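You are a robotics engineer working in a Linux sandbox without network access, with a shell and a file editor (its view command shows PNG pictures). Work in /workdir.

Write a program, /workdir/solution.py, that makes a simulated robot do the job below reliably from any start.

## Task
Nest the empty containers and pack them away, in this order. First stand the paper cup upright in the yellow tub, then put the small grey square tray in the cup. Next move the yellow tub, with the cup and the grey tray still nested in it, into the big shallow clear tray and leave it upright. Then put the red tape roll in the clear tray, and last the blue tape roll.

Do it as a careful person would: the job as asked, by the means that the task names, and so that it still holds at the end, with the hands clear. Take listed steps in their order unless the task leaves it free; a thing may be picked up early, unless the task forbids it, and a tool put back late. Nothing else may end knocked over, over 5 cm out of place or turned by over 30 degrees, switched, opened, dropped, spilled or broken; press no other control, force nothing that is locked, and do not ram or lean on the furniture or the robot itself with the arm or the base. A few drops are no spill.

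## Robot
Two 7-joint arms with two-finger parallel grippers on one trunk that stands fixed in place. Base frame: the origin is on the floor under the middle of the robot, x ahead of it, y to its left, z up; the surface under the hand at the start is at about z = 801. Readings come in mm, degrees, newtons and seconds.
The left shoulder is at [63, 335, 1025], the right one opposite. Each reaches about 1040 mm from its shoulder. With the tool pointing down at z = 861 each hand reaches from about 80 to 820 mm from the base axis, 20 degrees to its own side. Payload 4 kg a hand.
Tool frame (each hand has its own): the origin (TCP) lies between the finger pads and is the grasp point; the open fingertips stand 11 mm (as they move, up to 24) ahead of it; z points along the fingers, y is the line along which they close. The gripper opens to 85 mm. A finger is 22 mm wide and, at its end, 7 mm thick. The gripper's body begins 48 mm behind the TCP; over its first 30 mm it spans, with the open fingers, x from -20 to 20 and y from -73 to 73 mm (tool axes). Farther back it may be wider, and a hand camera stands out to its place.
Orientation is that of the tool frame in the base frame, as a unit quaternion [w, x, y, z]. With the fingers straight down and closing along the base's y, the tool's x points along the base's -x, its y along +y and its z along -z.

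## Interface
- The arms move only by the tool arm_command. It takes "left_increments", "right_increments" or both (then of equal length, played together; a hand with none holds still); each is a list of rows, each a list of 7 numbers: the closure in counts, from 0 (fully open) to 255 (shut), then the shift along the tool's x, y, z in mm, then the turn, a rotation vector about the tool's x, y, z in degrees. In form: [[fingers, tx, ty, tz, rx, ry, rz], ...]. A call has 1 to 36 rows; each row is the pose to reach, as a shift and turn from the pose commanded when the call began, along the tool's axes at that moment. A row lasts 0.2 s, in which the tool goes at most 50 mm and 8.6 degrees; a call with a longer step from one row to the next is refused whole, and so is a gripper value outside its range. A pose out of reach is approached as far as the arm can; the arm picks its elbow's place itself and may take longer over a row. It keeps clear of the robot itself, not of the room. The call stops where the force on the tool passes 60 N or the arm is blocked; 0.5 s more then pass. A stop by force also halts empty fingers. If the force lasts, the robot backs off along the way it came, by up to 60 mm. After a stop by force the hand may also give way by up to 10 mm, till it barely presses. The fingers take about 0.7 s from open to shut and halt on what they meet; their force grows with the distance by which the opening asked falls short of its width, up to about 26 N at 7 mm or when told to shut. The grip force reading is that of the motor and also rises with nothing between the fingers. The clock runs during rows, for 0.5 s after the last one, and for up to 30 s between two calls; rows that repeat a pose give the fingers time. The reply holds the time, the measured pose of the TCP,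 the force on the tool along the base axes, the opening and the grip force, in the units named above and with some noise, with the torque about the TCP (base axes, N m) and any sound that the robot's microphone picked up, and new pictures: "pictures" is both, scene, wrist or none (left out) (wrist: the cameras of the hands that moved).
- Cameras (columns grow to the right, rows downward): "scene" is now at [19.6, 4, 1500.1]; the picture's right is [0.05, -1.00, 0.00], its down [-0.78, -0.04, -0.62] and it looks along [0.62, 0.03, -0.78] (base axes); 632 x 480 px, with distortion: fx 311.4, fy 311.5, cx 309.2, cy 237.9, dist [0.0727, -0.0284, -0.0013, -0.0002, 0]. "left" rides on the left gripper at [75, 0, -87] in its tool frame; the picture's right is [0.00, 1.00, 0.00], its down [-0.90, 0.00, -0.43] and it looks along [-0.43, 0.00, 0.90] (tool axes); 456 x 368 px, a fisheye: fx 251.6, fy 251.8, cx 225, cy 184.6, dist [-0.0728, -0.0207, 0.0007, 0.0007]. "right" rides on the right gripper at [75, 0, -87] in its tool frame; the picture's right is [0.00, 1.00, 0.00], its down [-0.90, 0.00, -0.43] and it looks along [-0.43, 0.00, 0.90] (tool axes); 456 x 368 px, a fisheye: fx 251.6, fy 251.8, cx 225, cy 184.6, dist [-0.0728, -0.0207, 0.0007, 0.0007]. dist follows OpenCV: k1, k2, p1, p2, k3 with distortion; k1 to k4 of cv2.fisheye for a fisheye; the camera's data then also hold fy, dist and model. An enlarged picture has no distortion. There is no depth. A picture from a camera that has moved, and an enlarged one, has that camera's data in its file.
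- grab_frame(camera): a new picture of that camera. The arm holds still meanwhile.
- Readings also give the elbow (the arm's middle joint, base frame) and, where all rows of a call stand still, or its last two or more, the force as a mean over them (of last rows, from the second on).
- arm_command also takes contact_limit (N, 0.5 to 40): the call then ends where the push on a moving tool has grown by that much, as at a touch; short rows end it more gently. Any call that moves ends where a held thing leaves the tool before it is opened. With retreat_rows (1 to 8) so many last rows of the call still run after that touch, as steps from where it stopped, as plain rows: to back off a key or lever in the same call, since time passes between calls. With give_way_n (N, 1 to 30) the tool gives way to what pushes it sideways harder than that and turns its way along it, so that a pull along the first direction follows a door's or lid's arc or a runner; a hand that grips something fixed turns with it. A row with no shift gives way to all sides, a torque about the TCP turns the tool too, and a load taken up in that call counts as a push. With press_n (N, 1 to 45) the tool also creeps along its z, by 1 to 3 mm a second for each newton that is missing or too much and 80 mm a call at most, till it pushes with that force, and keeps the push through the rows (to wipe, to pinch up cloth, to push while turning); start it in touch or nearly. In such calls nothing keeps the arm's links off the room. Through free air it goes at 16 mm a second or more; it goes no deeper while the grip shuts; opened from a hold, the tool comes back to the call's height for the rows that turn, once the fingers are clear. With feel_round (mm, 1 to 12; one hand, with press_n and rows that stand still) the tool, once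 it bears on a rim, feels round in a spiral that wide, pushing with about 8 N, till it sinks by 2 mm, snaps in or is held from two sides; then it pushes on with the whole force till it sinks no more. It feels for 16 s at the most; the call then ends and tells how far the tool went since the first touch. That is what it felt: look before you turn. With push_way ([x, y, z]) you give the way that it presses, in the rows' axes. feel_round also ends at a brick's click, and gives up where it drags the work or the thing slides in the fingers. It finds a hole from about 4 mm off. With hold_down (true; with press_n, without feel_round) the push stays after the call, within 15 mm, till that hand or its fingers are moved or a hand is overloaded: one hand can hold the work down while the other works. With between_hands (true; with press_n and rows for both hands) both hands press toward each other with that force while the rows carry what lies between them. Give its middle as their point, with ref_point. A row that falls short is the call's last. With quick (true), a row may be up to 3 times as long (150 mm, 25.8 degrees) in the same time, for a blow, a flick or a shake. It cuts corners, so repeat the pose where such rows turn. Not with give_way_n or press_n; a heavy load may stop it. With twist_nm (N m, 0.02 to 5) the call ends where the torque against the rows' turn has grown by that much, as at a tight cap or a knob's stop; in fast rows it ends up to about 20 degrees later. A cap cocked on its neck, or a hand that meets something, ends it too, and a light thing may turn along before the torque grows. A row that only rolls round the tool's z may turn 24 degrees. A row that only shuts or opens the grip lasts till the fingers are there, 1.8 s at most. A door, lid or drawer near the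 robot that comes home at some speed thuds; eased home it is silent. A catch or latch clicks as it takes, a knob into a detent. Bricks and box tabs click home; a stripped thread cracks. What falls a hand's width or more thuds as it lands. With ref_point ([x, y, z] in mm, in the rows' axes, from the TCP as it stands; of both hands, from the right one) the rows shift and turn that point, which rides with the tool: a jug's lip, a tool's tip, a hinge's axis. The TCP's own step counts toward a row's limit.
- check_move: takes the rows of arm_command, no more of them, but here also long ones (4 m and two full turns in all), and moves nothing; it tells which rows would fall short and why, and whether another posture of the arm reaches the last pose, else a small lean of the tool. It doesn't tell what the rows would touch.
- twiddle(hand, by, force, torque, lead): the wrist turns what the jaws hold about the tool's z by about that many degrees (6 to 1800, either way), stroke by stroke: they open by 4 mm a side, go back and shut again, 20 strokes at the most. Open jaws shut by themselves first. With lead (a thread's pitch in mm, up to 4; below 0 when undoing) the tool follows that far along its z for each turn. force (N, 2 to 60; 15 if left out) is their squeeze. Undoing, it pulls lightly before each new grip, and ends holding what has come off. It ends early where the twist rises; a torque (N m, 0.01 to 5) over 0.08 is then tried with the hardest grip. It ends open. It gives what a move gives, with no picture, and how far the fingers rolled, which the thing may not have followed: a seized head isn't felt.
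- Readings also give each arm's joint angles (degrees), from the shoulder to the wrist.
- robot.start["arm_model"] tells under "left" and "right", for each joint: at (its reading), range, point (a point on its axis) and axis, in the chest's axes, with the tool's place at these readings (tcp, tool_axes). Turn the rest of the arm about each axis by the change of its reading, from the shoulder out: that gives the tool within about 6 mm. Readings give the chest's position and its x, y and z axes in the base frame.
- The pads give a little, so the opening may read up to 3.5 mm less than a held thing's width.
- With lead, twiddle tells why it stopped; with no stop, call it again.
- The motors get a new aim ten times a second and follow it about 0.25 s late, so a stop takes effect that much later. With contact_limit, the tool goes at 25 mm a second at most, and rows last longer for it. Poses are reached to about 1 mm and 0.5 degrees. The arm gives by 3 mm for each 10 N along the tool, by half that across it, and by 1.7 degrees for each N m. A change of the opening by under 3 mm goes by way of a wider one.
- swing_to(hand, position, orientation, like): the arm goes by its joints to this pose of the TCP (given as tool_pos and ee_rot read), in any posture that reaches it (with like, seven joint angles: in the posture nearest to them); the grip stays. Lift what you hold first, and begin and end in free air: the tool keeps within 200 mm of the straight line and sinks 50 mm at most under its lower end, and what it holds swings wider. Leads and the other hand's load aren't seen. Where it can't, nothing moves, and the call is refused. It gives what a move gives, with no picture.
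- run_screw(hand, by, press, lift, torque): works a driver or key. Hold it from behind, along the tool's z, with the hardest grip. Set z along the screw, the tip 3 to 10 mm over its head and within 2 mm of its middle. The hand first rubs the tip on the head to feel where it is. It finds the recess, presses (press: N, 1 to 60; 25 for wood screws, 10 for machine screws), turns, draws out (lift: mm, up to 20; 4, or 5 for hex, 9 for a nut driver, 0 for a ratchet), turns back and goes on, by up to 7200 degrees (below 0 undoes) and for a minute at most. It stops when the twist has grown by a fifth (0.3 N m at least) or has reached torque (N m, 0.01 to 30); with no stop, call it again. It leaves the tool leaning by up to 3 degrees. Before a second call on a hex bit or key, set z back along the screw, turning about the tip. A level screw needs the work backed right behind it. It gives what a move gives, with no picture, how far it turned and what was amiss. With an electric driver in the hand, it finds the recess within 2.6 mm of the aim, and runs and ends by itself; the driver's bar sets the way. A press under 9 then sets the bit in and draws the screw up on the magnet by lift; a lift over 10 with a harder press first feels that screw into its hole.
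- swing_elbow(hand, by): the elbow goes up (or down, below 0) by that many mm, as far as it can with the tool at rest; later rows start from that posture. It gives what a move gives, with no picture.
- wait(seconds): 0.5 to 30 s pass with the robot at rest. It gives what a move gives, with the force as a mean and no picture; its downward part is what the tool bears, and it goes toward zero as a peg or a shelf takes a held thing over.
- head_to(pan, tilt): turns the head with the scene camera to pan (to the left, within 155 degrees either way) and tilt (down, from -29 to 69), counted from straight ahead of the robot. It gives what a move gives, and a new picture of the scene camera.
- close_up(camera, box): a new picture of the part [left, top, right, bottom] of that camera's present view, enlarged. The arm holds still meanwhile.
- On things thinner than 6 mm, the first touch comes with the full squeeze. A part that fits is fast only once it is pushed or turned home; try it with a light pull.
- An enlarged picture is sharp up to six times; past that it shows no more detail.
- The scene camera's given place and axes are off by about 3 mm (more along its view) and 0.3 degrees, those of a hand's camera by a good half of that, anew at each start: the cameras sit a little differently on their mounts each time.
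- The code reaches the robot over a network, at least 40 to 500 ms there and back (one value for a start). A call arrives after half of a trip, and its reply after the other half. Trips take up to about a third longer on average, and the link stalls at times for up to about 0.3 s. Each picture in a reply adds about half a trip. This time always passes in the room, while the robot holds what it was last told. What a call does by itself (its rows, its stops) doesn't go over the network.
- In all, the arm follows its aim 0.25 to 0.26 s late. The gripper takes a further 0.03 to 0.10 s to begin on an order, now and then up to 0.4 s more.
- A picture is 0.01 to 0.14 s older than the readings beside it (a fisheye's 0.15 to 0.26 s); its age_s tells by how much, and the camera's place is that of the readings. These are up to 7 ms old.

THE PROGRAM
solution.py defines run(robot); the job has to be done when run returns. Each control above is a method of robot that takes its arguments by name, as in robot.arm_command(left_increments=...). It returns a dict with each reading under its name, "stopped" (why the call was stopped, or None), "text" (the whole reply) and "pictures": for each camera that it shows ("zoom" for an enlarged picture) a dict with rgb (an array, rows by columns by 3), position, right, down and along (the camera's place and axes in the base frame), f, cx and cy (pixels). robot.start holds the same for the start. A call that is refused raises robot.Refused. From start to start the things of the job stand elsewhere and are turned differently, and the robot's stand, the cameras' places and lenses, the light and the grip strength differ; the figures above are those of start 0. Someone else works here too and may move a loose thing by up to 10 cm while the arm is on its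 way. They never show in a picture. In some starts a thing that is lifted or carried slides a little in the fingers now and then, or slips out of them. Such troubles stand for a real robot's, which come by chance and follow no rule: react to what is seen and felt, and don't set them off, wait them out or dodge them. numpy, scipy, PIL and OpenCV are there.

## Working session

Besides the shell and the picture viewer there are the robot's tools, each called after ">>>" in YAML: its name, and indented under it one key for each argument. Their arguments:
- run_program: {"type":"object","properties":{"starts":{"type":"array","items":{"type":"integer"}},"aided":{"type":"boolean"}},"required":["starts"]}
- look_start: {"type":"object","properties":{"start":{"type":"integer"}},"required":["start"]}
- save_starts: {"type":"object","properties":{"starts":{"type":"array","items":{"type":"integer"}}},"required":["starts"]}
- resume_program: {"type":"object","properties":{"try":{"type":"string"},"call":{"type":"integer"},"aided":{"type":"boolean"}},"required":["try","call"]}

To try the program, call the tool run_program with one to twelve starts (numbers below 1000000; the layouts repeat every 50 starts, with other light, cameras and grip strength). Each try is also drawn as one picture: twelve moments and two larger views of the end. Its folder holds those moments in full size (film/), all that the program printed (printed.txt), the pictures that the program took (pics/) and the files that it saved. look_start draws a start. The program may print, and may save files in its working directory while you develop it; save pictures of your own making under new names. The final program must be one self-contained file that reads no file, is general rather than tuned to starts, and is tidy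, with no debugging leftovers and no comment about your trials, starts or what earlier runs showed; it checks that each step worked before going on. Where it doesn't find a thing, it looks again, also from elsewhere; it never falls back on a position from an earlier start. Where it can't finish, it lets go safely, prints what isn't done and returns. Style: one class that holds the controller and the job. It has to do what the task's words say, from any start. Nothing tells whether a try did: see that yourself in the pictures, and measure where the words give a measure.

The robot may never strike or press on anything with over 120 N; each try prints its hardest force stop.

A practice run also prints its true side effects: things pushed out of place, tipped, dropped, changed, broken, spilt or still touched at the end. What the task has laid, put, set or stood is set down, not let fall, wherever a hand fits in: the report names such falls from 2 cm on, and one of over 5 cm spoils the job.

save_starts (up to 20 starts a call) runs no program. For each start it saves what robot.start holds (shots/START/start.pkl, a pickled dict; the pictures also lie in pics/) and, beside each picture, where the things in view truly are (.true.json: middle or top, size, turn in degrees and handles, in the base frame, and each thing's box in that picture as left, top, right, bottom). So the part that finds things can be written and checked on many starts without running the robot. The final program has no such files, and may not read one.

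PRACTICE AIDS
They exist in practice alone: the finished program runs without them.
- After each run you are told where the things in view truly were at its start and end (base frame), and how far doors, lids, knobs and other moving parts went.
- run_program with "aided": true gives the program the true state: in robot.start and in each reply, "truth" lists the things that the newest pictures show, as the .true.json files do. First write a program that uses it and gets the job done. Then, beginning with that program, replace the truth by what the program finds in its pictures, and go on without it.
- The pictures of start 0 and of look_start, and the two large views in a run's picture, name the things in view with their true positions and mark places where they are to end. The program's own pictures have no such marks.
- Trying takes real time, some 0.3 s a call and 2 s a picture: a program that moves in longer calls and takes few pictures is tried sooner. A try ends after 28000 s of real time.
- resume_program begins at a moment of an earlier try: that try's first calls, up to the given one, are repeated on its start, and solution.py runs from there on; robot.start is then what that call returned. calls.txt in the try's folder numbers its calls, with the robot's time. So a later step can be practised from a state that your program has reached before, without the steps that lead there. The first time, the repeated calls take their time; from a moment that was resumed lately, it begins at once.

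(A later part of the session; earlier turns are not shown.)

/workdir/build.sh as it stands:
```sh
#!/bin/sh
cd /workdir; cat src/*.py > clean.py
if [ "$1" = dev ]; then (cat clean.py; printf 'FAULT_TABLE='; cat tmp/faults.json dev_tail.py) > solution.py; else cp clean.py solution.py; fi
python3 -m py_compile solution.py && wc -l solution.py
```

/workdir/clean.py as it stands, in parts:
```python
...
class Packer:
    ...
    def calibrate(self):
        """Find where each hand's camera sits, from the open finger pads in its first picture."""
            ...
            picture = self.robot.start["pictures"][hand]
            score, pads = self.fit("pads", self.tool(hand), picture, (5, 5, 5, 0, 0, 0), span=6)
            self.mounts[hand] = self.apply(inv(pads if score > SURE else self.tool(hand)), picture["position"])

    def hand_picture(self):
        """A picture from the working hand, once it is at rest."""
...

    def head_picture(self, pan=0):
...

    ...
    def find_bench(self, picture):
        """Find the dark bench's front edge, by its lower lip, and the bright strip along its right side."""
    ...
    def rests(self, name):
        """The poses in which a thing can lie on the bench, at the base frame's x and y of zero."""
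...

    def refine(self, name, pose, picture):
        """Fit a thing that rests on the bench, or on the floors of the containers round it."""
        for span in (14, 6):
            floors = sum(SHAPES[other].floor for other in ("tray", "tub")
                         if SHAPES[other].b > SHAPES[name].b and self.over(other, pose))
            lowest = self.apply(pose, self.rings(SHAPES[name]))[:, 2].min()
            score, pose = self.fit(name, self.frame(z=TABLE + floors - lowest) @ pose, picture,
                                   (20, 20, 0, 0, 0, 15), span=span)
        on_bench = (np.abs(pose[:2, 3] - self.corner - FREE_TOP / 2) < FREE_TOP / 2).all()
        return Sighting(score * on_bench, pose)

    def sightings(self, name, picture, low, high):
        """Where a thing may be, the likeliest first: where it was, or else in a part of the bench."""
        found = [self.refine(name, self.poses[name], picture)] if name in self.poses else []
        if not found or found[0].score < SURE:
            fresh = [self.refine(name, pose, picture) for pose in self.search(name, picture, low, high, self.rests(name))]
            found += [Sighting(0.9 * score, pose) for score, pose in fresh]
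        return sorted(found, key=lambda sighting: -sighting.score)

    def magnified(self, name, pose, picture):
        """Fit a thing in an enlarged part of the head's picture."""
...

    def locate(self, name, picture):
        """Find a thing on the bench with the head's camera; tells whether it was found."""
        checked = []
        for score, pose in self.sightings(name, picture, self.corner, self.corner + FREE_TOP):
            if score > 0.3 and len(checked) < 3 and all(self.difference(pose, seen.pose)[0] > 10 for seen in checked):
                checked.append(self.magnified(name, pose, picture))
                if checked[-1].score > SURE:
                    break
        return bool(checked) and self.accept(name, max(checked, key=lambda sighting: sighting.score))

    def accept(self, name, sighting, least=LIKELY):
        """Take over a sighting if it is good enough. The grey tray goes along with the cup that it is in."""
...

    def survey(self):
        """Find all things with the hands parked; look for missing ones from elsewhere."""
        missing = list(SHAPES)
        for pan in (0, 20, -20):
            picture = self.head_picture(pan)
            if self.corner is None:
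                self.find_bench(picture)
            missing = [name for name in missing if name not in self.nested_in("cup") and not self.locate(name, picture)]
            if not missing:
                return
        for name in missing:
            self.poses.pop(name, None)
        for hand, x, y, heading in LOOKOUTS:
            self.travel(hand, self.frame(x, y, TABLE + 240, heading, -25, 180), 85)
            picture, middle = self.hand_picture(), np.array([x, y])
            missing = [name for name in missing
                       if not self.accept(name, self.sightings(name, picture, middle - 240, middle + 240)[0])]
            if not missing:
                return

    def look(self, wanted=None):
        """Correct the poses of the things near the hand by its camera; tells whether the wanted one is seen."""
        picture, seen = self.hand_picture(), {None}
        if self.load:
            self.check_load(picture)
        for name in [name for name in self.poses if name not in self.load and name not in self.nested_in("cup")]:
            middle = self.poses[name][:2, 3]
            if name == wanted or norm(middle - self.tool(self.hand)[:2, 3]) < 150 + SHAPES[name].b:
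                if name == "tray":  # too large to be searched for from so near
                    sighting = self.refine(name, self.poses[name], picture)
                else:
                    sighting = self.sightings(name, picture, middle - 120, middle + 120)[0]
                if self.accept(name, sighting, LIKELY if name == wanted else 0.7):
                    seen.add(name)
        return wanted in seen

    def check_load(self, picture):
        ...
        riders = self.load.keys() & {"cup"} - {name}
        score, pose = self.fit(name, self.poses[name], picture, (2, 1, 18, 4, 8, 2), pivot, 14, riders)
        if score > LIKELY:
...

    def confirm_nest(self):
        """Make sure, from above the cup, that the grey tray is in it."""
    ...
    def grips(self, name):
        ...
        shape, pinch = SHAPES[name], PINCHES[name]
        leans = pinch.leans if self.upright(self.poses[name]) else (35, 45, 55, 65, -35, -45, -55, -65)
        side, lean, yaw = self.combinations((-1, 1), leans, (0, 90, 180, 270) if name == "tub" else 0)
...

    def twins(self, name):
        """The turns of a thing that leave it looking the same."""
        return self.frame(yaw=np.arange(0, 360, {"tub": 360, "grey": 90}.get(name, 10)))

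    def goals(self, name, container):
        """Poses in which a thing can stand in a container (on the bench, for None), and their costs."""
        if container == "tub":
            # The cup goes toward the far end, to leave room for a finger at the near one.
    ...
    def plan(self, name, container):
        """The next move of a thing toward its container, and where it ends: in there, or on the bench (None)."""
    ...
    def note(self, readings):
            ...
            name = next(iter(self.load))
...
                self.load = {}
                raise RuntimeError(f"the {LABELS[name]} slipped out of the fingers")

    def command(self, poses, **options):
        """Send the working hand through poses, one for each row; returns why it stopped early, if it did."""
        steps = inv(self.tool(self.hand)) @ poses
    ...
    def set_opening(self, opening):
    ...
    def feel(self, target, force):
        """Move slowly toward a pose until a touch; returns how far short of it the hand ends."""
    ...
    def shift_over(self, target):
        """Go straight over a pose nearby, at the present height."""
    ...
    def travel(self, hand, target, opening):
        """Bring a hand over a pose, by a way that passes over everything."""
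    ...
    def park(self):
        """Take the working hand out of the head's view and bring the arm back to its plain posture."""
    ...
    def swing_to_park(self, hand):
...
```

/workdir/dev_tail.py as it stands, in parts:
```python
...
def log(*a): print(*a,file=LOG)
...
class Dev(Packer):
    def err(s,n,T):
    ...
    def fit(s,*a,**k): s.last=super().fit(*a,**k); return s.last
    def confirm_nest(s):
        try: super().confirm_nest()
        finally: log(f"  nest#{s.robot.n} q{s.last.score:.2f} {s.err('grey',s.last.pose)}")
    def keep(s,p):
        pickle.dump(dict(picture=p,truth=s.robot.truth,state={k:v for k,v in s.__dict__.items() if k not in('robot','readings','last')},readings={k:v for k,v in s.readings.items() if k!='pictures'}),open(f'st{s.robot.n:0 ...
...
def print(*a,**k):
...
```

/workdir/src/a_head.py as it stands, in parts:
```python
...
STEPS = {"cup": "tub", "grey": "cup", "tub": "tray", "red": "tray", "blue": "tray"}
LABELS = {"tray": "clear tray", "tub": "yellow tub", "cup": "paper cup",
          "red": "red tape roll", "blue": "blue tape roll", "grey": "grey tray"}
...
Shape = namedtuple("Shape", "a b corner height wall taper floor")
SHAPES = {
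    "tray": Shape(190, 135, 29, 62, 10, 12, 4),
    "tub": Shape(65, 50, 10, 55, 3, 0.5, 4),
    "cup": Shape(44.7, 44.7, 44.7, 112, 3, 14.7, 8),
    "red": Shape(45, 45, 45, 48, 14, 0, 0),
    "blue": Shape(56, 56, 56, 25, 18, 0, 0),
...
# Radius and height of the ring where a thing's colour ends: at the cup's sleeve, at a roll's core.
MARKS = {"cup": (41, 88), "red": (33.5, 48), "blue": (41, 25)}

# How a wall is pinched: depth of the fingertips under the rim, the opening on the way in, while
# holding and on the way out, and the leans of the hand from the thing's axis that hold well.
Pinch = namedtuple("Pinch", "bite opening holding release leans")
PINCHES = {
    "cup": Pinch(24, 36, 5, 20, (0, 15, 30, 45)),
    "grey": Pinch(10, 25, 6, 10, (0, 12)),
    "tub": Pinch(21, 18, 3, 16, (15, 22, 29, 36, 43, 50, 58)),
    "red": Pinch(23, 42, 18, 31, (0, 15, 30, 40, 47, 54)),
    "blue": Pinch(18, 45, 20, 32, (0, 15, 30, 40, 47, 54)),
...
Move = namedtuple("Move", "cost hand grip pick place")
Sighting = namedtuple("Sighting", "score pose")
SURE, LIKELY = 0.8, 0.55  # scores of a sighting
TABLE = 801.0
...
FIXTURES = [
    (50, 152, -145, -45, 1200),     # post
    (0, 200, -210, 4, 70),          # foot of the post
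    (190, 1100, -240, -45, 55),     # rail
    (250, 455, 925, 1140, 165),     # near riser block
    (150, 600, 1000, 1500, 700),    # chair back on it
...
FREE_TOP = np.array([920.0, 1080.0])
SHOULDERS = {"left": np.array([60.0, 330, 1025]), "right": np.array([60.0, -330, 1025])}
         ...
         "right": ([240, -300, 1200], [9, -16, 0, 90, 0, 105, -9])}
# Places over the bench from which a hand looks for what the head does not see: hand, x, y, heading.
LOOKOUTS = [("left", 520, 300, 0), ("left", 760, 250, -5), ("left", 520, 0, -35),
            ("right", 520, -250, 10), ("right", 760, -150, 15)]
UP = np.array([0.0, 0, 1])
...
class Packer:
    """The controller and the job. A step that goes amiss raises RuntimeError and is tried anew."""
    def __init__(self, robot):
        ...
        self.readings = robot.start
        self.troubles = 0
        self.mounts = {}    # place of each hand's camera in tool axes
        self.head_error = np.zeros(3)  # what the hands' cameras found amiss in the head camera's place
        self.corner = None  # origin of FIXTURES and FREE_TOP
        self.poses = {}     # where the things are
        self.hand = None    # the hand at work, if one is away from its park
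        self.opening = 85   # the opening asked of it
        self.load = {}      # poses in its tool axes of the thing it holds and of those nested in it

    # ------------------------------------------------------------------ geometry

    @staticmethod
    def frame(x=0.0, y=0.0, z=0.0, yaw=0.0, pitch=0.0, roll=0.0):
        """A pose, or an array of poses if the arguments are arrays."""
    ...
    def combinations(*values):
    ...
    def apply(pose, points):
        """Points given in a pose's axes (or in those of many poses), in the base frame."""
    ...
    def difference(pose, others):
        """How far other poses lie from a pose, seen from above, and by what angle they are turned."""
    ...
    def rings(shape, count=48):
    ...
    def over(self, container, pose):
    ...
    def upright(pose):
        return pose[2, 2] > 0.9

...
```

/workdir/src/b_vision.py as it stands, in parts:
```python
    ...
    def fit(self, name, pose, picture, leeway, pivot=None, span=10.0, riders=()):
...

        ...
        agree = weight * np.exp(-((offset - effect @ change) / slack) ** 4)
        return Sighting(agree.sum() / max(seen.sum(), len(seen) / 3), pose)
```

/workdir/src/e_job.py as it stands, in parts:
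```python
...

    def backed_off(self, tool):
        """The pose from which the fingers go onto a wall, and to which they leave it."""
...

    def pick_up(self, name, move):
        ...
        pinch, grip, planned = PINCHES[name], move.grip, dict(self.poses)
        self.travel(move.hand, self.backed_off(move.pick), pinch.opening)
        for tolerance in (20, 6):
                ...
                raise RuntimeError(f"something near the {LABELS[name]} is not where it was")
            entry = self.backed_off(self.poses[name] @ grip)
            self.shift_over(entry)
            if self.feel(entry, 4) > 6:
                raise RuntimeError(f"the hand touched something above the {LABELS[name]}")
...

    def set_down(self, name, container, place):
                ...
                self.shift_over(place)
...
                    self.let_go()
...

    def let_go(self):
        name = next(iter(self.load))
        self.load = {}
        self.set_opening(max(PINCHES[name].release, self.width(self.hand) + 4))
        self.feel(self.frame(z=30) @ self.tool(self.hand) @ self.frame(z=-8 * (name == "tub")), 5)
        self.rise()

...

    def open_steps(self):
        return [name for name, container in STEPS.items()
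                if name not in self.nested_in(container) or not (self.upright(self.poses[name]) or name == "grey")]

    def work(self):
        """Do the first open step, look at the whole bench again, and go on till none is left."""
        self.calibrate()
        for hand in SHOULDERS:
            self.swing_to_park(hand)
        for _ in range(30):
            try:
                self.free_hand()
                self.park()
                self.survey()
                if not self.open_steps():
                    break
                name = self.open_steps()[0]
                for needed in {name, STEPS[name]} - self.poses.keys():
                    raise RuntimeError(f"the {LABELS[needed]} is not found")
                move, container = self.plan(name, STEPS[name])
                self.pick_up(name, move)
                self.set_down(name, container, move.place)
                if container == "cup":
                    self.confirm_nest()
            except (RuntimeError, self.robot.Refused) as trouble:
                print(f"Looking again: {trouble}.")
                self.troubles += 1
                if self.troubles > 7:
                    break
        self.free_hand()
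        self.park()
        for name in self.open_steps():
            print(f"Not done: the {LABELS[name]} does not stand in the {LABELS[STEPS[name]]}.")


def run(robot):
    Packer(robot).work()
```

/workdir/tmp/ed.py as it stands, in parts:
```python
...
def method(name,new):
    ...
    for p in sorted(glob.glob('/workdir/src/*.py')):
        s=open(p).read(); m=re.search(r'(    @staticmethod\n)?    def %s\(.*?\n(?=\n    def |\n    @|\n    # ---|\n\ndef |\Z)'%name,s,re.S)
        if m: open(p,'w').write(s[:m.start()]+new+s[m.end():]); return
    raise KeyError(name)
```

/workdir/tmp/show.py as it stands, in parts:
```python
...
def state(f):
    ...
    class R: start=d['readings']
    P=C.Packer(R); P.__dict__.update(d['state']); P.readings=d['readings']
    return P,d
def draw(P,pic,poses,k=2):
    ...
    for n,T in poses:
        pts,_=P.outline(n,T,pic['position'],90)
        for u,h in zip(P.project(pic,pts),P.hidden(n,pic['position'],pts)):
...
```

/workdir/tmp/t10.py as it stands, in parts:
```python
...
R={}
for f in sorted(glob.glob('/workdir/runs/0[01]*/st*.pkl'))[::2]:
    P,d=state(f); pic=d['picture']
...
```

```bash
cd /workdir/tmp; python3 - <<'EOF'
from ed import *
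rep('MARKS = {"cup": (41, 88), "red": (33.5, 48), "blue": (41, 25)}','MARKS = {"cup": (41.5, 89), "red": (33, 48), "blue": (42, 25)}')
rep('"cup": Shape(44.7, 44.7, 44.7, 112, 3, 14.7, 8)','"cup": Shape(45, 45, 45, 112, 3.3, 14.7, 8)')
rep('Sighting = namedtuple("Sighting", "score pose")','Sighting = namedtuple("Sighting", "score pose visible")')
rep('return Sighting(agree.sum() / max(seen.sum(), len(seen) / 3), pose)','return Sighting(agree.sum() / max(seen.sum(), len(seen) / 3), pose, seen.mean())')
rep('score, pads = self.fit(','score, pads, _ = self.fit(')
rep('score, pose = self.fit(name, self.poses[name], picture, (2, 1','score, pose, _ = self.fit(name, self.poses[name], picture, (2, 1')
rep('return pose[2, 2] > 0.9','return pose[2, 2] > 0.95')
rep('"grey": Pinch(10, 25, 6, 10, (0, 12))','"grey": Pinch(10, 25, 6, 10, (0, 12, 30, 45))')
method('rests','''    def rests(self, name, fallen):
        """Orientations in which a thing stands, or in which it leans or lies after a fall."""
        if fallen:
            sides = (0, 90) if name == "tub" else 0
            yaw, tilt, side = self.combinations(np.arange(0, 360, 20), (30, 55, 85), sides)
            return self.frame(yaw=yaw, pitch=tilt) @ self.frame(yaw=side)
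        turn, step = {"tray": (180, 4), "tub": (180, 10), "grey": (90, 10)}.get(name, (1, 1))
        return self.frame(yaw=np.arange(0, turn, step))

    def grounded(self, name, poses, level=TABLE):
        """Poses shifted up or down till the thing's lowest point lies at a level."""
        return self.frame(z=level - self.apply(poses, self.rings(SHAPES[name]))[..., 2].min(-1)) @ poses
''')
method('refine','''    def refine(self, name, pose, picture):
        """Fit a thing that rests on the bench, or on the floors of the containers round it.

        A sighting away from where the thing was counts for less, above all if much of it is hidden.
        """
        for span in (14, 6):
            tilt = 0 if self.upright(pose) else 12
            if not tilt:
                pose = self.frame(*pose[:3, 3], np.degrees(np.arctan2(pose[1, 0], pose[0, 0])))
            level = TABLE + sum(SHAPES[other].floor for other in ("tray", "tub")
                                if SHAPES[other].b > SHAPES[name].b and self.over(other, pose))
            score, pose, visible = self.fit(name, self.grounded(name, pose, level), picture,
                                            (20, 20, 0, tilt, tilt, 15), span=span)
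        shift = self.difference(self.poses[name], pose)[0] if name in self.poses else 40
        doubt = 0.4 * np.clip(shift / 20 - 1, 0, 1) * (1 - visible) + 0.1 * min(shift / 300, 1) + 0.1 * bool(tilt)
        on_bench = (np.abs(pose[:2, 3] - self.corner - FREE_TOP / 2) < FREE_TOP / 2).all()
        return Sighting(score * (1 - doubt) * on_bench, pose, visible)
''')
method('sightings','''    def sightings(self, name, picture, low, high):
        """Where a thing may be, the likeliest first: where it was, or else in a part of the bench."""
        found = [self.refine(name, self.poses[name], picture)] if name in self.poses else []
        for fallen in (False, True) if name in self.handled else (False,):
            if all(sighting.score < SURE for sighting in found):
                guesses = self.search(name, picture, low, high, self.grounded(name, self.rests(name, fallen)))
                found += [self.refine(name, pose, picture) for pose in guesses]
        return sorted(found, key=lambda sighting: -sighting.score)
''')
method('locate','''    def locate(self, name, picture):
        """Find a thing on the bench with the head's camera; tells whether it was found."""
        checked = []
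        for score, pose, _ in self.sightings(name, picture, self.corner, self.corner + FREE_TOP):
            if score > 0.3 and len(checked) < 4 and all(self.difference(pose, seen.pose)[0] > 10 for seen in checked):
                checked.append(self.magnified(name, pose, picture))
                if checked[-1].score > SURE:
                    break
        return bool(checked) and self.accept(name, max(checked, key=lambda sighting: sighting.score))
''')
rep('''        self.hand = None    # the hand''','''        self.handled = set()  # the things that a hand has been at, and that may thus have fallen over
        self.hand = None    # the hand''')
EOF
../build.sh dev; sed -i "s/P.readings=d\['readings'\]/P.readings=d['readings']; P.handled=P.handled or {'cup','red','blue','grey','tub'}/" show.py; cat > t11.py <<'EOF'
from show import *
import glob,time
np.set_printoptions(precision=2,suppress=True,linewidth=200)
ims=[]
for f in sorted(glob.glob('/workdir/runs/010_start158/st*.pkl')):
    P,d=state(f); pic=d['picture']; t=d['truth'].get('red')
    head=pic.get('model')!='fisheye'
    if t['tilt']>50 and (head or np.linalg.norm(P.tool(P.hand)[:2,3]-t['centre'][:2])<200):
        c=P.poses['red'][:2,3]; t0=time.time()
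        S=P.sightings('red',pic,*((P.corner,P.corner+C.FREE_TOP) if head else (c-120,c+120)))
        print(f[-9:],head,round(time.time()-t0,1),[(round(s.score,2),(P.apply(s.pose,np.array([[0,0,24]]))[0]-t['centre']).round(),round(np.degrees(np.arccos(s.pose[2,2])))) for s in S[:3]])
EOF
python3 t11.py | sed 's/np.float64//g;s/array//g'
```

```text
1055 solution.py
st129.pkl True 1.7 [((0.8), ([4., 2., 1.]), 91), ((0.79), ([3., 2., 2.]), 91), ((0.79), ([3., 2., 2.]), 91)]
st135.pkl True 1.7 [((0.82), ([0., 3., 2.]), 90), ((0.82), ([0., 3., 2.]), 90), ((0.82), ([0., 2., 2.]), 90)]
st152.pkl True 1.7 [((0.81), ([3., 5., 2.]), 89), ((0.81), ([3., 5., 2.]), 89), ((0.8), ([3., 5., 2.]), 91)]
st175.pkl False 0.5 [((0.8), ([-2.,  0.,  3.]), 90), ((0.8), ([-1., -1.,  2.]), 91), ((0.73), ([-2.,  0.,  2.]), 90)]
st183.pkl True 1.8 [((0.82), ([5., 5., 1.]), 91), ((0.82), ([3., 6., 2.]), 89), ((0.82), ([3., 6., 2.]), 89)]
```

```bash
cd /workdir/tmp; python3 - <<'EOF'
from ed import *
rep('''# Places over the bench from which a hand looks for what the head does not see: hand, x, y, heading.
LOOKOUTS = [("left", 520, 300, 0), ("left", 760, 250, -5), ("left", 520, 0, -35),
            ("right", 520, -250, 10), ("right", 760, -150, 15)]''','''# Places over the bench from which a hand looks for what the head does not see: x, y and its lean.
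LOOKOUTS = [(520, 20, 25), (800, 20, 45), (760, 300, 35), (520, 300, 25), (520, -250, 25), (800, -200, 45)]''')
rep('''LABELS = {''','''# What to move, and into what (None is the bench), when a thing has no clear way to its place.
REMEDIES = {"cup": ("tub", None), "grey": ("tub", None), "tub": ("cup", "tub"),
            "red": ("tub", "tray"), "blue": ("red", "tray")}
PATIENCE = 12  # troubles after which the job is given up
LABELS = {''')
rep('''        self.troubles = 0
        self.mounts = {}    # place of each hand's camera in tool axes
        self.head_error = np.zeros(3)  # what the hands' cameras found amiss in the head camera's place
        self.corner = None  # origin of FIXTURES and FREE_TOP
        self.poses = {}     # where the things are
        self.handled = set()  # the things that a hand has been at, and that may thus have fallen over
        self.hand = None    # the hand at work, if one is away from its park
        self.opening = 85   # the opening asked of it
        self.load = {}      # poses in its tool axes of the thing it holds and of those nested in it
''','''        self.mounts = {}               # place of each hand's camera in tool axes
        self.head_error = np.zeros(3)  # how far the head's sightings lie from those of the hands
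        self.corner = None             # origin of FIXTURES and FREE_TOP
        self.poses = {}                # where the things are
        self.handled = set()           # things that a hand has been at, which may thus have fallen over
        self.dropped = set()           # things that slipped out and have not been set down since
        self.hand = None               # the hand at work, if one is away from its park
        self.opening = 85              # the opening asked of it
        self.load = {}                 # poses in its tool axes of what it holds, the pinched thing first
''')
method('survey','''    def survey(self):
        """Find the things with the hands parked; seek from elsewhere those that the next step lacks."""
        missing = list(SHAPES)
        for pan in (0, 20, -20):
            if missing:
                picture = self.head_picture(pan)
                if self.corner is None:
                    self.find_bench(picture)
                missing = [name for name in missing
                           if name not in self.nested_in("cup") and not self.locate(name, picture)]
        for name in missing:
            self.poses.pop(name, None)
        for name, container in STEPS.items():
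            for needed in (container, name):
                if needed not in self.poses and not self.seek(needed):
                    raise RuntimeError(f"the {LABELS[needed]} is not found")
            if name in self.open_steps():
                break

    def seek(self, name):
        """Look for a thing with the hands' cameras, from one place after another; tells whether it was found."""
        if name == "grey" and name in self.handled:
            self.go_to_lookout(*self.poses["cup"][:2, 3] - (30, 0), 25 if self.poses["cup"][0, 3] < 780 else 50)
            if self.peer_into_cup():
                return True
        for lookout in LOOKOUTS:
            self.go_to_lookout(*lookout)
            if self.accept(name, self.sightings(name, self.hand_picture(), self.corner, self.corner + FREE_TOP)[0]):
                return True
        return False

    def go_to_lookout(self, x, y, lean):
        hand = "left" if y > 0 else "right"
        heading = np.degrees(np.arctan2(y - SHOULDERS[hand][1], x - SHOULDERS[hand][0]))
        self.travel(hand, self.frame(min(x, 880), y, TABLE + 230, heading, -lean, 180), 85)
''')
method('confirm_nest','''    def peer_into_cup(self):
        """Tells whether the working hand, from above the cup, sees the grey tray in it."""
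        picture = self.hand_picture()
        guesses = [*self.poses["cup"] @ self.frame(z=WEDGED, yaw=np.arange(0, 90, 15))]
        if "grey" in self.poses:
            guesses.append(self.poses.pop("grey"))
        found = [self.fit("grey", guess, picture, (4, 4, 8, 12, 12, 15)) for guess in guesses]
        seen = self.accept("grey", max(found, key=lambda sighting: sighting.score))
        if seen:
            self.dropped.discard("grey")  # no finger gets at it again down there
        return seen
''')
rep('''
# How a wall is pinched''','''WEDGED = 53  # height over the cup's foot at which the grey tray's underside comes to rest

# How a wall is pinched''')
method('twins','''    def twins(self, name):
        """The turns of a thing that leave it looking the same."""
        turns = self.frame(yaw=np.arange(0, 360, {"tub": 360, "grey": 90}.get(name, 10)))
        if SHAPES[name].floor or self.upright(self.poses[name]):
            return turns
        return np.concatenate([turns, self.frame(z=SHAPES[name].height, roll=180) @ turns])
''')
rep('else (35, 45, 55, 65, -35, -45, -55, -65)','else np.arange(-60, 61, 12)')
rep('''            if self.width(self.hand) < 0.3 * PINCHES[name].holding:
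                self.load = {}
''','''            if self.width(self.hand) < 0.3 * PINCHES[name].holding:
                self.load = {}
                self.dropped.add(name)
                if name == "grey":
                    del self.poses[name]  # it may as well have fallen beside the cup as into it
''')
s=open('/workdir/src/e_job.py').read()
a=s.index('    def open_steps')
s=s[:a]+'''    def open_steps(self):
        """The things that do not stand in their containers, or that were not set down there."""
        return [name for name, container in STEPS.items()
                if name not in self.nested_in(container) or name in self.dropped
                or not (self.upright(self.poses[name]) or name == "grey")]

    def advance(self, name):
        """Move a thing toward its container, or else first move what stands in the way of that."""
        container = STEPS[name]
        if container != "tray" and not self.upright(self.poses[container]):
            name, container = container, None
        try:
            move, container = self.plan(name, container)
        except RuntimeError:
            if name in self.dropped and name in self.nested_in(container):
                self.dropped.remove(name)
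                print(f"The {LABELS[name]} fell into its place and stays there, since no hand gets at it.")
                return
            name, container = REMEDIES[name]
            move, container = self.plan(name, container)
        self.pick_up(name, move)
        self.set_down(name, container, move.place)
        if container == "cup" and not self.peer_into_cup():
            raise RuntimeError("the grey tray is not seen in the cup")

    def work(self):
        """Look at the whole bench with the hands clear, do the first open step, and so on till none is left."""
        self.calibrate()
        troubles = 0
        for _ in range(3 * PATIENCE):
            try:
                if self.corner is None:
                    for hand in SHOULDERS:
                        self.swing_to_park(hand)
                self.free_hand()
                self.park()
                if troubles >= PATIENCE:
                    break
                self.survey()
                if self.open_steps():
                    self.advance(self.open_steps()[0])
                else:
                    self.park()
                    break
            except (RuntimeError, self.robot.Refused) as trouble:
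                print(f"Looking again: {trouble}.")
                troubles += 1
        for name in self.open_steps():
            print(f"Not done: the {LABELS[name]} has not been stood in the {LABELS[STEPS[name]]}.")


def run(robot):
    Packer(robot).work()
'''
open('/workdir/src/e_job.py','w').write(s)
method('backed_off','''    def entry(self, name, grip):
        """The tool pose from which the fingers go onto a thing's wall."""
        return self.poses[name] @ self.frame(z=20) @ grip @ self.frame(z=-16)
''')
rep('self.travel(move.hand, self.backed_off(move.pick), pinch.opening)','self.travel(move.hand, self.entry(name, grip), pinch.opening)')
rep('''            entry = self.backed_off(self.poses[name] @ grip)
            self.shift_over(entry)
            if self.feel(entry, 4) > 6:''','''            self.handled.add(name)
            self.shift_over(self.entry(name, grip))
            if self.feel(self.entry(name, grip), 4) > 6:''')
rep('''                if self.feel(self.frame(z=-20) @ place, 2.5) < 28 + 3 * attempt:''','''                too_high = self.feel(self.frame(z=-25) @ place, 2.5) - 25
                if self.readings["stopped"] and too_high < 8 + 3 * attempt:''')
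rep('''        name = next(iter(self.load))
        self.load = {}
        self.set_opening(max''','''        name = next(iter(self.load))
        self.load = {}
        self.dropped.discard(name)
        self.set_opening(max''')
rep('''    def confirm_nest(s):
        try: super().confirm_nest()
        finally: log(f"  nest#{s.robot.n} q{s.last.score:.2f} {s.err('grey',s.last.pose)}")
''','''    def peer_into_cup(s): log('  PEER'); return super().peer_into_cup()
''')
EOF
../build.sh dev; grep -h -A1 'cl2.5' ../runs/0[01]*/log.txt | grep cl2.5 | grep -vc stopped; cat > t12.py <<'EOF'
from show import *
import glob
np.set_printoptions(precision=2,suppress=True,linewidth=200)
R={0:[],1:[]}
for f in sorted(glob.glob('/workdir/runs/0[01]*/st*.pkl')):
    P,d=state(f); pic=d['picture']; t=d['truth'].get('grey'); c=d['truth'].get('cup')
    if pic.get('model')!='fisheye' or not t or 'grey' in P.load and 'tub' not in P.load or 'cup' not in P.poses: continue
    v=pic['position']-c['centre']; ang=np.degrees(np.arctan2(np.linalg.norm(v[:2]),v[2]))
    if ang>33 or np.linalg.norm(P.poses['cup'][:2,3]-c['centre'][:2])>6: continue
    inside=np.linalg.norm(np.subtract(t['centre'],c['centre']))<20
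    P.hand_picture=lambda:pic; P.poses.pop('grey',None); out=[]
    P.accept=lambda n,s: out.append(s.score); P.peer_into_cup(); R[inside].append((round(out[0],2),round(ang)))
for k in R: print(k,len(R[k]),sorted(R[k])[-12:] if k==0 else sorted(R[k])[:16])
EOF
python3 t12.py | sed 's/np.float64//g'
```

```text
1103 solution.py
33
0 64 [((0.6), 20), ((0.61), 17), ((0.61), 20), ((0.61), 20), ((0.63), 16), ((0.64), 20), ((0.67), 17), ((0.68), 19), ((0.68), 31), ((0.72), 30), ((0.73), 18), ((0.73), 19)]
1 22 [((0.85), 11), ((0.85), 31), ((0.85), 31), ((0.87), 18), ((0.87), 30), ((0.88), 13), ((0.89), 27), ((0.89), 28), ((0.9), 11), ((0.9), 22), ((0.91), 14), ((0.91), 21), ((0.91), 31), ((0.92), 29), ((0.93), 12), ((0.93), 13)]
```

```bash
cd /workdir/tmp; python3 - <<'EOF'
from ed import *
method('seek','''    def seek(self, name):
        """Look for a thing with the hands' cameras, from one place after another; tells whether it was found."""
        found = []
        if name == "grey" and name in self.handled:
            x, y = self.poses["cup"][:2, 3]
            self.go_to_lookout(x - 30, y, 25 if x < 780 else 50)
            found.append(self.peer_into_cup())
        for lookout in LOOKOUTS:
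            if all(sighting.score < SURE for sighting in found):
                self.go_to_lookout(*lookout)
                found += self.sightings(name, self.hand_picture(), self.corner, self.corner + FREE_TOP)
        return self.accept(name, self.best(found))
''')
method('peer_into_cup','''    def peer_into_cup(self):
        """The best sighting of the grey tray in the cup, by the working hand from above it."""
        picture = self.hand_picture()
        guesses = [*self.poses["cup"] @ self.frame(z=WEDGED, yaw=np.arange(0, 90, 15))]
        if "grey" in self.poses:
            guesses.append(self.poses.pop("grey"))
        return self.best(self.fit("grey", guess, picture, (4, 4, 8, 12, 12, 15)) for guess in guesses)
''')
rep('not self.peer_into_cup():','not self.accept(name, self.peer_into_cup(), SURE):')
rep('max(checked, key=lambda sighting: sighting.score))','self.best(checked))')
rep('''    def accept(self, name''','''    @staticmethod
    def best(sightings):
        return max(sightings, key=lambda sighting: sighting.score)

    def accept(self, name''')
rep('''                self.dropped.add(name)
                if name == "grey":
                    del self.poses[name]  # it may as well have fallen beside the cup as into it
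''','''                if name == "grey":
                    del self.poses[name]  # it may as well lie beside the cup as in it, out of the fingers' reach
                else:
                    self.dropped.add(name)
''')
EOF
../build.sh dev; python3 - <<'EOF'
import glob,re
for f in sorted(glob.glob('/workdir/runs/0[01]*/log.txt')):
    L=open(f).read().split('\n'); plan=''
    for a,b in zip(L,L[1:]):
        if a.startswith('PLAN'): plan=a
        if 'cl2.5' in a and 'cl2.5' not in b and ('stopped' not in a or 'grey->cup' in plan):
            print(f[14:27],plan.split()[1],plan.split('place')[1],a.split('cl2.5')[1][:48],'stopped' in a)
EOF
```

```text
1105 solution.py
008_start50/l grey->cup  [466.8 129.8 903.7] 0.0s  [466.2 130.4 896.5] w6.2 F[-1.0, -0.7, 0.3] q[  True
009_start53/l grey->cup  [452.8 182.3 907.3] 0.0s  [452.6 181.6 898.2] w6.0 F[1.1, 0.4, -0.2] q[ 1 True
009_start56/l grey->cup  [560.8  29.8 902.1] 0.0s  [560.6  28.8 898.1] w6.0 F[-0.7, 0.3, 0.4] q[27 True
009_start57/l grey->cup  [614.9 -97.9 908.9] 0.0s  [616.  -98.  896.2] w6.2 F[0.4, 0.5, 0.4] q[34  True
009_start58/l grey->cup  [614.1 -32.1 902.2] 0.0s  [612.6 -31.9 902.1] w5.8 F[-0.6, 0.5, 0.4] q[ 3 True
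010_start158/ grey->cup  [625.1 -46.  903.3] 0.0s  [625.6 -45.9 900.7] w6.2 F[-0.3, -0.4, -0.1] q[ True
```

```bash
cd /workdir; echo '{}' > tmp/faults.json; ./build.sh dev; python3 -m pyflakes clean.py 2>/dev/null
```

```text
1105 solution.py
```

>>> run_program:
  starts: [101,102,104,105,109,110,111,112]
  aided: true

```text
start 101: the program ran to its end; ended at 317 s after 194 calls; force stops 0; side effects: none; picture: runs/011_start101/film.png
truly, at the start (base frame, mm): paper cup middle [538.0, -162.0, 858.0], turned 27.0 degrees; count tub top [588.0, 69.0, 805.0], turned 14.0 degrees; bracket tray middle [462.0, 63.0, 809.0], turned -41.0 degrees; yellow parts tub middle [588.0, 69.0, 829.0], turned 14.0 degrees; tub tray top [986.0, -238.0, 805.0], turned 108.0 degrees; tape roll middle [684.0, 381.0, 825.0], turned -18.0 degrees; clear top tray middle [986.0, -238.0, 832.0], turned 108.0 degrees; masking tape middle [550.0, -355.0, 814.0], turned -22.0 degrees
truly, at the end (base frame, mm): paper cup middle [1005.0, -323.0, 866.0], turned 33.0 degrees; count tub top [984.0, -326.0, 809.0], turned 3.0 degrees; bracket tray middle [1005.0, -323.0, 873.0], turned 3.0 degrees; yellow parts tub middle [984.0, -326.0, 833.0], turned 3.0 degrees; tub tray top [986.0, -238.0, 805.0], turned 108.0 degrees; tape roll middle [1004.0, -120.0, 829.0], turned -61.0 degrees; clear top tray middle [986.0, -238.0, 832.0], turned 108.0 degrees; masking tape middle [915.0, -197.0, 818.0], turned -4.0 degrees
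cup>tub:r17 grey>cup:l12 tub>tray:r36 red>tray:r54 blue>tray:r30 | corner [ 369.5 -415. ] room 68 j5 51.7

start 102: the program ran to its end; ended at 312 s after 187 calls; force stops 0; side effects: none; picture: runs/011_start102/film.png
truly, at the start (base frame, mm): paper cup middle [454.0, -79.0, 858.0], turned 180.0 degrees; count tub top [380.0, 69.0, 805.0], turned 157.0 degrees; bracket tray middle [292.0, 227.0, 809.0], turned 98.0 degrees; yellow parts tub middle [380.0, 69.0, 829.0], turned 157.0 degrees; tub tray top [804.0, -113.0, 805.0], turned 160.0 degrees; tape roll middle [484.0, 379.0, 825.0], turned -123.0 degrees; clear top tray middle [804.0, -113.0, 832.0], turned 160.0 degrees; masking tape middle [301.0, -281.0, 814.0], turned -104.0 degrees
truly, at the end (base frame, mm): paper cup middle [904.0, -130.0, 866.0], turned 147.0 degrees; count tub top [895.0, -115.0, 809.0], turned 115.0 degrees; bracket tray middle [904.0, -129.0, 872.0], turned 46.0 degrees; yellow parts tub middle [895.0, -115.0, 833.0], turned 115.0 degrees; tub tray top [804.0, -113.0, 805.0], turned 160.0 degrees; tape roll middle [775.0, -159.0, 829.0], turned 179.0 degrees; clear top tray middle [804.0, -113.0, 832.0], turned 160.0 degrees; masking tape middle [728.0, -41.0, 818.0], turned -48.0 degrees; taped riser block middle [552.0, 662.0, 881.0], turned -90.0 degrees; long spacer block middle [442.0, -436.0, 825.0], turned -90.0 degrees
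cup>tub:l17 grey>cup:r12 tub>tray:r36 red>tray:r30 blue>tray:l30 | corner [ 193.6 -369. ] room 55 j5 31.8

start 104: the program ran to its end; ended at 314 s after 177 calls; force stops 0; side effects: none; picture: runs/011_start104/film.png
truly, at the start (base frame, mm): paper cup middle [481.0, -162.0, 858.0], turned 22.0 degrees; count tub top [507.0, -27.0, 805.0], turned -2.0 degrees; bracket tray middle [593.0, 172.0, 809.0], turned 43.0 degrees; yellow parts tub middle [507.0, -27.0, 829.0], turned -2.0 degrees; tub tray top [860.0, -158.0, 805.0], turned -114.0 degrees; tape roll middle [711.0, 301.0, 825.0], turned -82.0 degrees; clear top tray middle [860.0, -158.0, 832.0], turned -114.0 degrees; masking tape middle [425.0, -307.0, 814.0], turned 77.0 degrees
truly, at the end (base frame, mm): paper cup middle [899.0, -75.0, 866.0], turned 34.0 degrees; count tub top [879.0, -75.0, 809.0], turned 6.0 degrees; bracket tray middle [899.0, -74.0, 871.0], turned 111.0 degrees; yellow parts tub middle [879.0, -75.0, 833.0], turned 6.0 degrees; tub tray top [860.0, -158.0, 805.0], turned -114.0 degrees; tape roll middle [900.0, -201.0, 829.0], turned -114.0 degrees; clear top tray middle [860.0, -158.0, 832.0], turned -114.0 degrees; masking tape middle [784.0, -230.0, 818.0], turned 110.0 degrees
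cup>tub:r17 grey>cup:l12 tub>tray:r29 red>tray:r47 blue>tray:r15 | corner [ 339.1 -413. ] room 94 j5 64.1

start 105: the program ran to its end; ended at 347 s after 210 calls; force stops 0; side effects: none; picture: runs/011_start105/film.png
truly, at the start (base frame, mm): paper cup middle [450.0, -201.0, 858.0], turned -36.0 degrees; count tub top [555.0, -34.0, 805.0], turned -95.0 degrees; bracket tray middle [569.0, 185.0, 809.0], turned 36.0 degrees; yellow parts tub middle [555.0, -34.0, 829.0], turned -95.0 degrees; tub tray top [960.0, -35.0, 805.0], turned -177.0 degrees; tape roll middle [710.0, 437.0, 825.0], turned 83.0 degrees; clear top tray middle [960.0, -35.0, 832.0], turned -177.0 degrees; masking tape middle [406.0, -345.0, 814.0], turned 164.0 degrees
truly, at the end (base frame, mm): paper cup middle [1018.0, -79.0, 866.0], turned -88.0 degrees; count tub top [1000.0, -75.0, 809.0], turned -162.0 degrees; bracket tray middle [1018.0, -79.0, 873.0], turned 30.0 degrees; yellow parts tub middle [1000.0, -75.0, 833.0], turned -162.0 degrees; tub tray top [960.0, -35.0, 805.0], turned -177.0 degrees; tape roll middle [911.0, 28.0, 829.0], turned 43.0 degrees; clear top tray middle [960.0, -35.0, 832.0], turned -177.0 degrees; masking tape middle [866.0, -81.0, 818.0], turned -135.0 degrees
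cup>tub:r17 grey>cup:l12 tub>None:r15 tub>tray:r50 red>tray:l40 blue>tray:l40 | corner [ 341.3 -419. ] room 146 j5 16.4

start 109: the program ran to its end; ended at 355 s after 201 calls; force stops 0; side effects: none; picture: runs/011_start109/film.png
truly, at the start (base frame, mm): paper cup middle [566.0, -204.0, 858.0], turned -129.0 degrees; count tub top [484.0, 14.0, 805.0], turned -180.0 degrees; bracket tray middle [546.0, 157.0, 809.0], turned -150.0 degrees; yellow parts tub middle [484.0, 14.0, 829.0], turned -180.0 degrees; tub tray top [925.0, -246.0, 805.0], turned -92.0 degrees; tape roll middle [830.0, 135.0, 825.0], turned 54.0 degrees; clear top tray middle [925.0, -246.0, 832.0], turned -92.0 degrees; masking tape middle [476.0, -374.0, 814.0], turned -111.0 degrees
truly, at the end (base frame, mm): paper cup middle [921.0, -150.0, 866.0], turned -116.0 degrees; count tub top [899.0, -151.0, 809.0], turned 178.0 degrees; bracket tray middle [921.0, -149.0, 873.0], turned -79.0 degrees; yellow parts tub middle [899.0, -151.0, 833.0], turned 178.0 degrees; tub tray top [925.0, -246.0, 805.0], turned -92.0 degrees; tape roll middle [976.0, -284.0, 829.0], turned 25.0 degrees; clear top tray middle [925.0, -246.0, 832.0], turned -92.0 degrees; masking tape middle [868.0, -350.0, 818.0], turned -90.0 degrees
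Looking again: the red tape roll slipped out of the fingers.
cup>tub:r17 grey>cup:l12 tub>tray:r29 red>tray:r47 red>tray:r47 blue>tray:r30 | corner [ 345.6 -469. ] room 90 j5 116.4

start 110: the program ran to its end; ended at 319 s after 208 calls; force stops 0; side effects: none; picture: runs/011_start110/film.png
truly, at the start (base frame, mm): paper cup middle [402.0, -252.0, 858.0], turned 67.0 degrees; count tub top [414.0, -41.0, 805.0], turned 103.0 degrees; bracket tray middle [407.0, 137.0, 809.0], turned 9.0 degrees; yellow parts tub middle [414.0, -41.0, 829.0], turned 103.0 degrees; tub tray top [978.0, -143.0, 805.0], turned -125.0 degrees; tape roll middle [712.0, 179.0, 825.0], turned -11.0 degrees; clear top tray middle [978.0, -143.0, 832.0], turned -125.0 degrees; masking tape middle [542.0, -328.0, 814.0], turned 101.0 degrees
truly, at the end (base frame, mm): paper cup middle [1015.0, -82.0, 866.0], turned 91.0 degrees; count tub top [1017.0, -98.0, 809.0], turned 100.0 degrees; bracket tray middle [1014.0, -82.0, 870.0], turned -89.0 degrees; yellow parts tub middle [1017.0, -98.0, 833.0], turned 100.0 degrees; tub tray top [978.0, -143.0, 805.0], turned -125.0 degrees; tape roll middle [954.0, -269.0, 829.0], turned -40.0 degrees; clear top tray middle [978.0, -143.0, 832.0], turned -125.0 degrees; masking tape middle [901.0, -161.0, 818.0], turned 102.0 degrees
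cup>tub:r8 grey>cup:l12 tub>None:r29 tub>tray:r58 red>tray:r40 blue>tray:r30 | corner [ 336.9 -479. ] room 115 j5 98.4

start 111: the program ran to its end; ended at 403 s after 234 calls; force stops 0; side effects: none; picture: runs/011_start111/film.png
truly, at the start (base frame, mm): paper cup middle [548.0, -111.0, 858.0], turned 174.0 degrees; count tub top [404.0, -70.0, 805.0], turned 110.0 degrees; bracket tray middle [552.0, 46.0, 809.0], turned -12.0 degrees; yellow parts tub middle [404.0, -70.0, 829.0], turned 110.0 degrees; tub tray top [757.0, -132.0, 805.0], turned 93.0 degrees; tape roll middle [784.0, 248.0, 825.0], turned -89.0 degrees; clear top tray middle [757.0, -132.0, 832.0], turned 93.0 degrees; masking tape middle [455.0, -350.0, 814.0], turned -101.0 degrees
truly, at the end (base frame, mm): paper cup middle [802.0, -243.0, 866.0], turned 68.0 degrees; count tub top [787.0, -241.0, 809.0], turned 2.0 degrees; bracket tray middle [803.0, -243.0, 873.0], turned 161.0 degrees; yellow parts tub middle [787.0, -241.0, 833.0], turned 2.0 degrees; tub tray top [757.0, -132.0, 805.0], turned 93.0 degrees; tape roll middle [794.0, -24.0, 829.0], turned -105.0 degrees; clear top tray middle [757.0, -132.0, 832.0], turned 93.0 degrees; masking tape middle [715.0, -111.0, 818.0], turned -70.0 degrees
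cup>tub:r17 grey>cup:l12 cup>tub:r17 tub>None:r22 tub>tray:r15 red>tray:l30 blue>tray:r15 | corner [ 334.7 -427. ] room 136 j5 28.4

start 112: the program ran to its end; ended at 301 s after 190 calls; force stops 0; side effects: none; picture: runs/011_start112/film.png
truly, at the start (base frame, mm): paper cup middle [468.0, -373.0, 858.0], turned -10.0 degrees; count tub top [547.0, -144.0, 805.0], turned 116.0 degrees; bracket tray middle [473.0, 67.0, 809.0], turned -150.0 degrees; yellow parts tub middle [547.0, -144.0, 829.0], turned 116.0 degrees; tub tray top [934.0, -141.0, 805.0], turned 120.0 degrees; tape roll middle [704.0, 369.0, 825.0], turned 81.0 degrees; clear top tray middle [934.0, -141.0, 832.0], turned 120.0 degrees; masking tape middle [627.0, -349.0, 814.0], turned 144.0 degrees
truly, at the end (base frame, mm): paper cup middle [950.0, -249.0, 866.0], turned -4.0 degrees; count tub top [941.0, -234.0, 809.0], turned 106.0 degrees; bracket tray middle [950.0, -249.0, 871.0], turned -133.0 degrees; yellow parts tub middle [941.0, -234.0, 833.0], turned 106.0 degrees; tub tray top [934.0, -141.0, 805.0], turned 120.0 degrees; tape roll middle [931.0, -6.0, 829.0], turned 53.0 degrees; clear top tray middle [934.0, -141.0, 832.0], turned 120.0 degrees; masking tape middle [868.0, -110.0, 818.0], turned 173.0 degrees
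Looking again: the paper cup is not where it was.
cup>tub:r17 cup>tub:r17 grey>cup:r12 tub>tray:r36 red>tray:r54 blue>tray:r30 | corner [ 376. -427.] room 107 j5 39.3
```

```bash
cd /workdir; cat > tmp/scan.py <<'EOF'
import glob,re,sys,numpy as np
for f in sorted(glob.glob('/workdir/runs/%s*/log.txt'%sys.argv[1])):
    print('==',f[14:-8]); L=open(f).read().split('\n'); plan=''; costs=[]; last=''
    for i,l in enumerate(L):
        flag=False
        if l.startswith('PLAN'):
            if last!=l.split()[1]: costs.append(l.split()[4])
            else: costs[-1]+='/'+l.split()[4]
            last=l.split()[1]
        if 'see#' in l:
            q=float(re.search(r' q([\d.]+)',l).group(1)); m=re.search(r'ERR \[(.*?)\]',l); e=np.linalg.norm([float(x) for x in m.group(1).split()]) if m else 0
            head=' head ' in l
            flag=(' ok ' in l and e>(13 if head else 6)) or (head and q<.66) or (' tray ' in l and q<.62)
        if 'load#' in l:
            e=[np.linalg.norm([float(x) for x in m.split()]) for m in re.findall(r'ERR \[(.*?)\]',l)]; flag=bool(e) and max(e)>5
        if l.startswith('  #'):
            F=np.linalg.norm(eval(re.search(r'F(\[.*?\])',l).group(1))); room=float(re.search(r'room (-?\d+)',l).group(1))
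            flag=('stopped' in l and 'cl2.5' not in l) or F>4 or 'reach' in l or room<40 or l.rstrip().endswith(']')
        if flag or l.startswith('!! L') or 'INJECT' in l: print(re.sub(r' +',' ',l)[:int(sys.argv[2]) if len(sys.argv)>2 else 190])
    print('costs',' '.join(costs))
EOF
python3 tmp/scan.py 011
```

```text
== 011_start101
 see#76 left grey q0.94 ok [606.7 75.5 858.2] ERR [ -1.3 -0.5 -11.8] yaw -1.0 tilt 3/13
costs 27/7 132/58 124/42 100/36 130/82
== 011_start102
 see#74 right grey q0.87 ok [397. 60.8 856.7] ERR [ 0. -3.2 -12.3] yaw -4.4 tilt 1/18
costs 28/5 149/61 104/17 62/18 105/45
== 011_start104
 see#66 left grey q0.88 ok [525. -31.4 863.5] ERR [-2. -1.4 -5.5] yaw -0.3 tilt 11/13
costs 27/7 134/54 90/17 75/18 90/50
== 011_start105
 see#66 left grey q0.86 ok [567.2 -16.2 859.9] ERR [ 1.2 3.8 -9.1] yaw 2.3 tilt 4/15
 see#193 left tray q0.99 ok [973.5 -34. 832. ] ERR [13.5 1. 0. ] yaw 0.1 tilt 0/0
 see#196 left tray q0.92 ok [983.5 -33.5 832. ] ERR [23.5 1.5 0. ] yaw 0.1 tilt 0/0
costs 27/11 134/54 91/6 119/25 90/43 145/144/243
== 011_start109
 see#69 left grey q0.88 ok [506.2 18.9 860.4] ERR [ 1.2 1.9 -8.6] yaw -0.5 tilt 4/12
 #124 arm_com right n2 cl [842.2 100.9 883.2] w0.0 F[0.2, 0.2, 0.2] q[27 63 -5 49 10 20 -6] stray 19 room 265 t219.0 stopped in row 2 (right hand): the held thing left the tool; the commande
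!! Looking again: the red tape roll slipped out of the fingers.
costs 27/12 136/54 89/17 74/75/19 110/50
== 011_start110
 see#69 left grey q0.89 ok [409.5 -21.3 857.5] ERR [ 0.5 4.7 -9.5] yaw 0.5 tilt 6/12
costs 28/6 136/53 163/9 135/17 79/58 129/74
== 011_start111
 load#27 cup q0.95 before [393.2 -54.7 938.8] ERR [-4.8 1.3 -1.2] yaw 0.0 tilt 5/0 after [395.3 -54.4 938.5] ERR [-2.7 1.6 -1.5] yaw 0.0 tilt 3/0
 load#55 grey q0.88 before [550.6 46.5 841.7] ERR [-1.4 1.5 4.7] yaw -0.3 tilt 0/2 after [550.6 46.5 841.7] ERR [-1.4 1.5 4.7] yaw -0.3 tilt 0/2
 load#61 grey q0.88 before [399.1 -56.1 957.4] ERR [0.1 0.9 6.4] yaw -1.4 tilt 15/15 after [399.1 -56.1 957.4] ERR [0.1 0.9 6.4] yaw -1.4 tilt 15/15
 see#70 left grey q0.94 ok [400.7 -56.2 859.3] ERR [ -0.3 0.8 -11.7] yaw 1.7 tilt 8/17
costs 26/9 135/56 29/8 195/30 77/14 46/15 91/57
== 011_start112
!! Looking again: the paper cup is not where it was.
 see#80 right grey q0.89 ok [ 555.9 -158.7 858.2] ERR [ -2.1 -1.7 -10.8] yaw -0.2 tilt 6/13
costs 30/27/8 132/55 91/18 102/23 99/53
```

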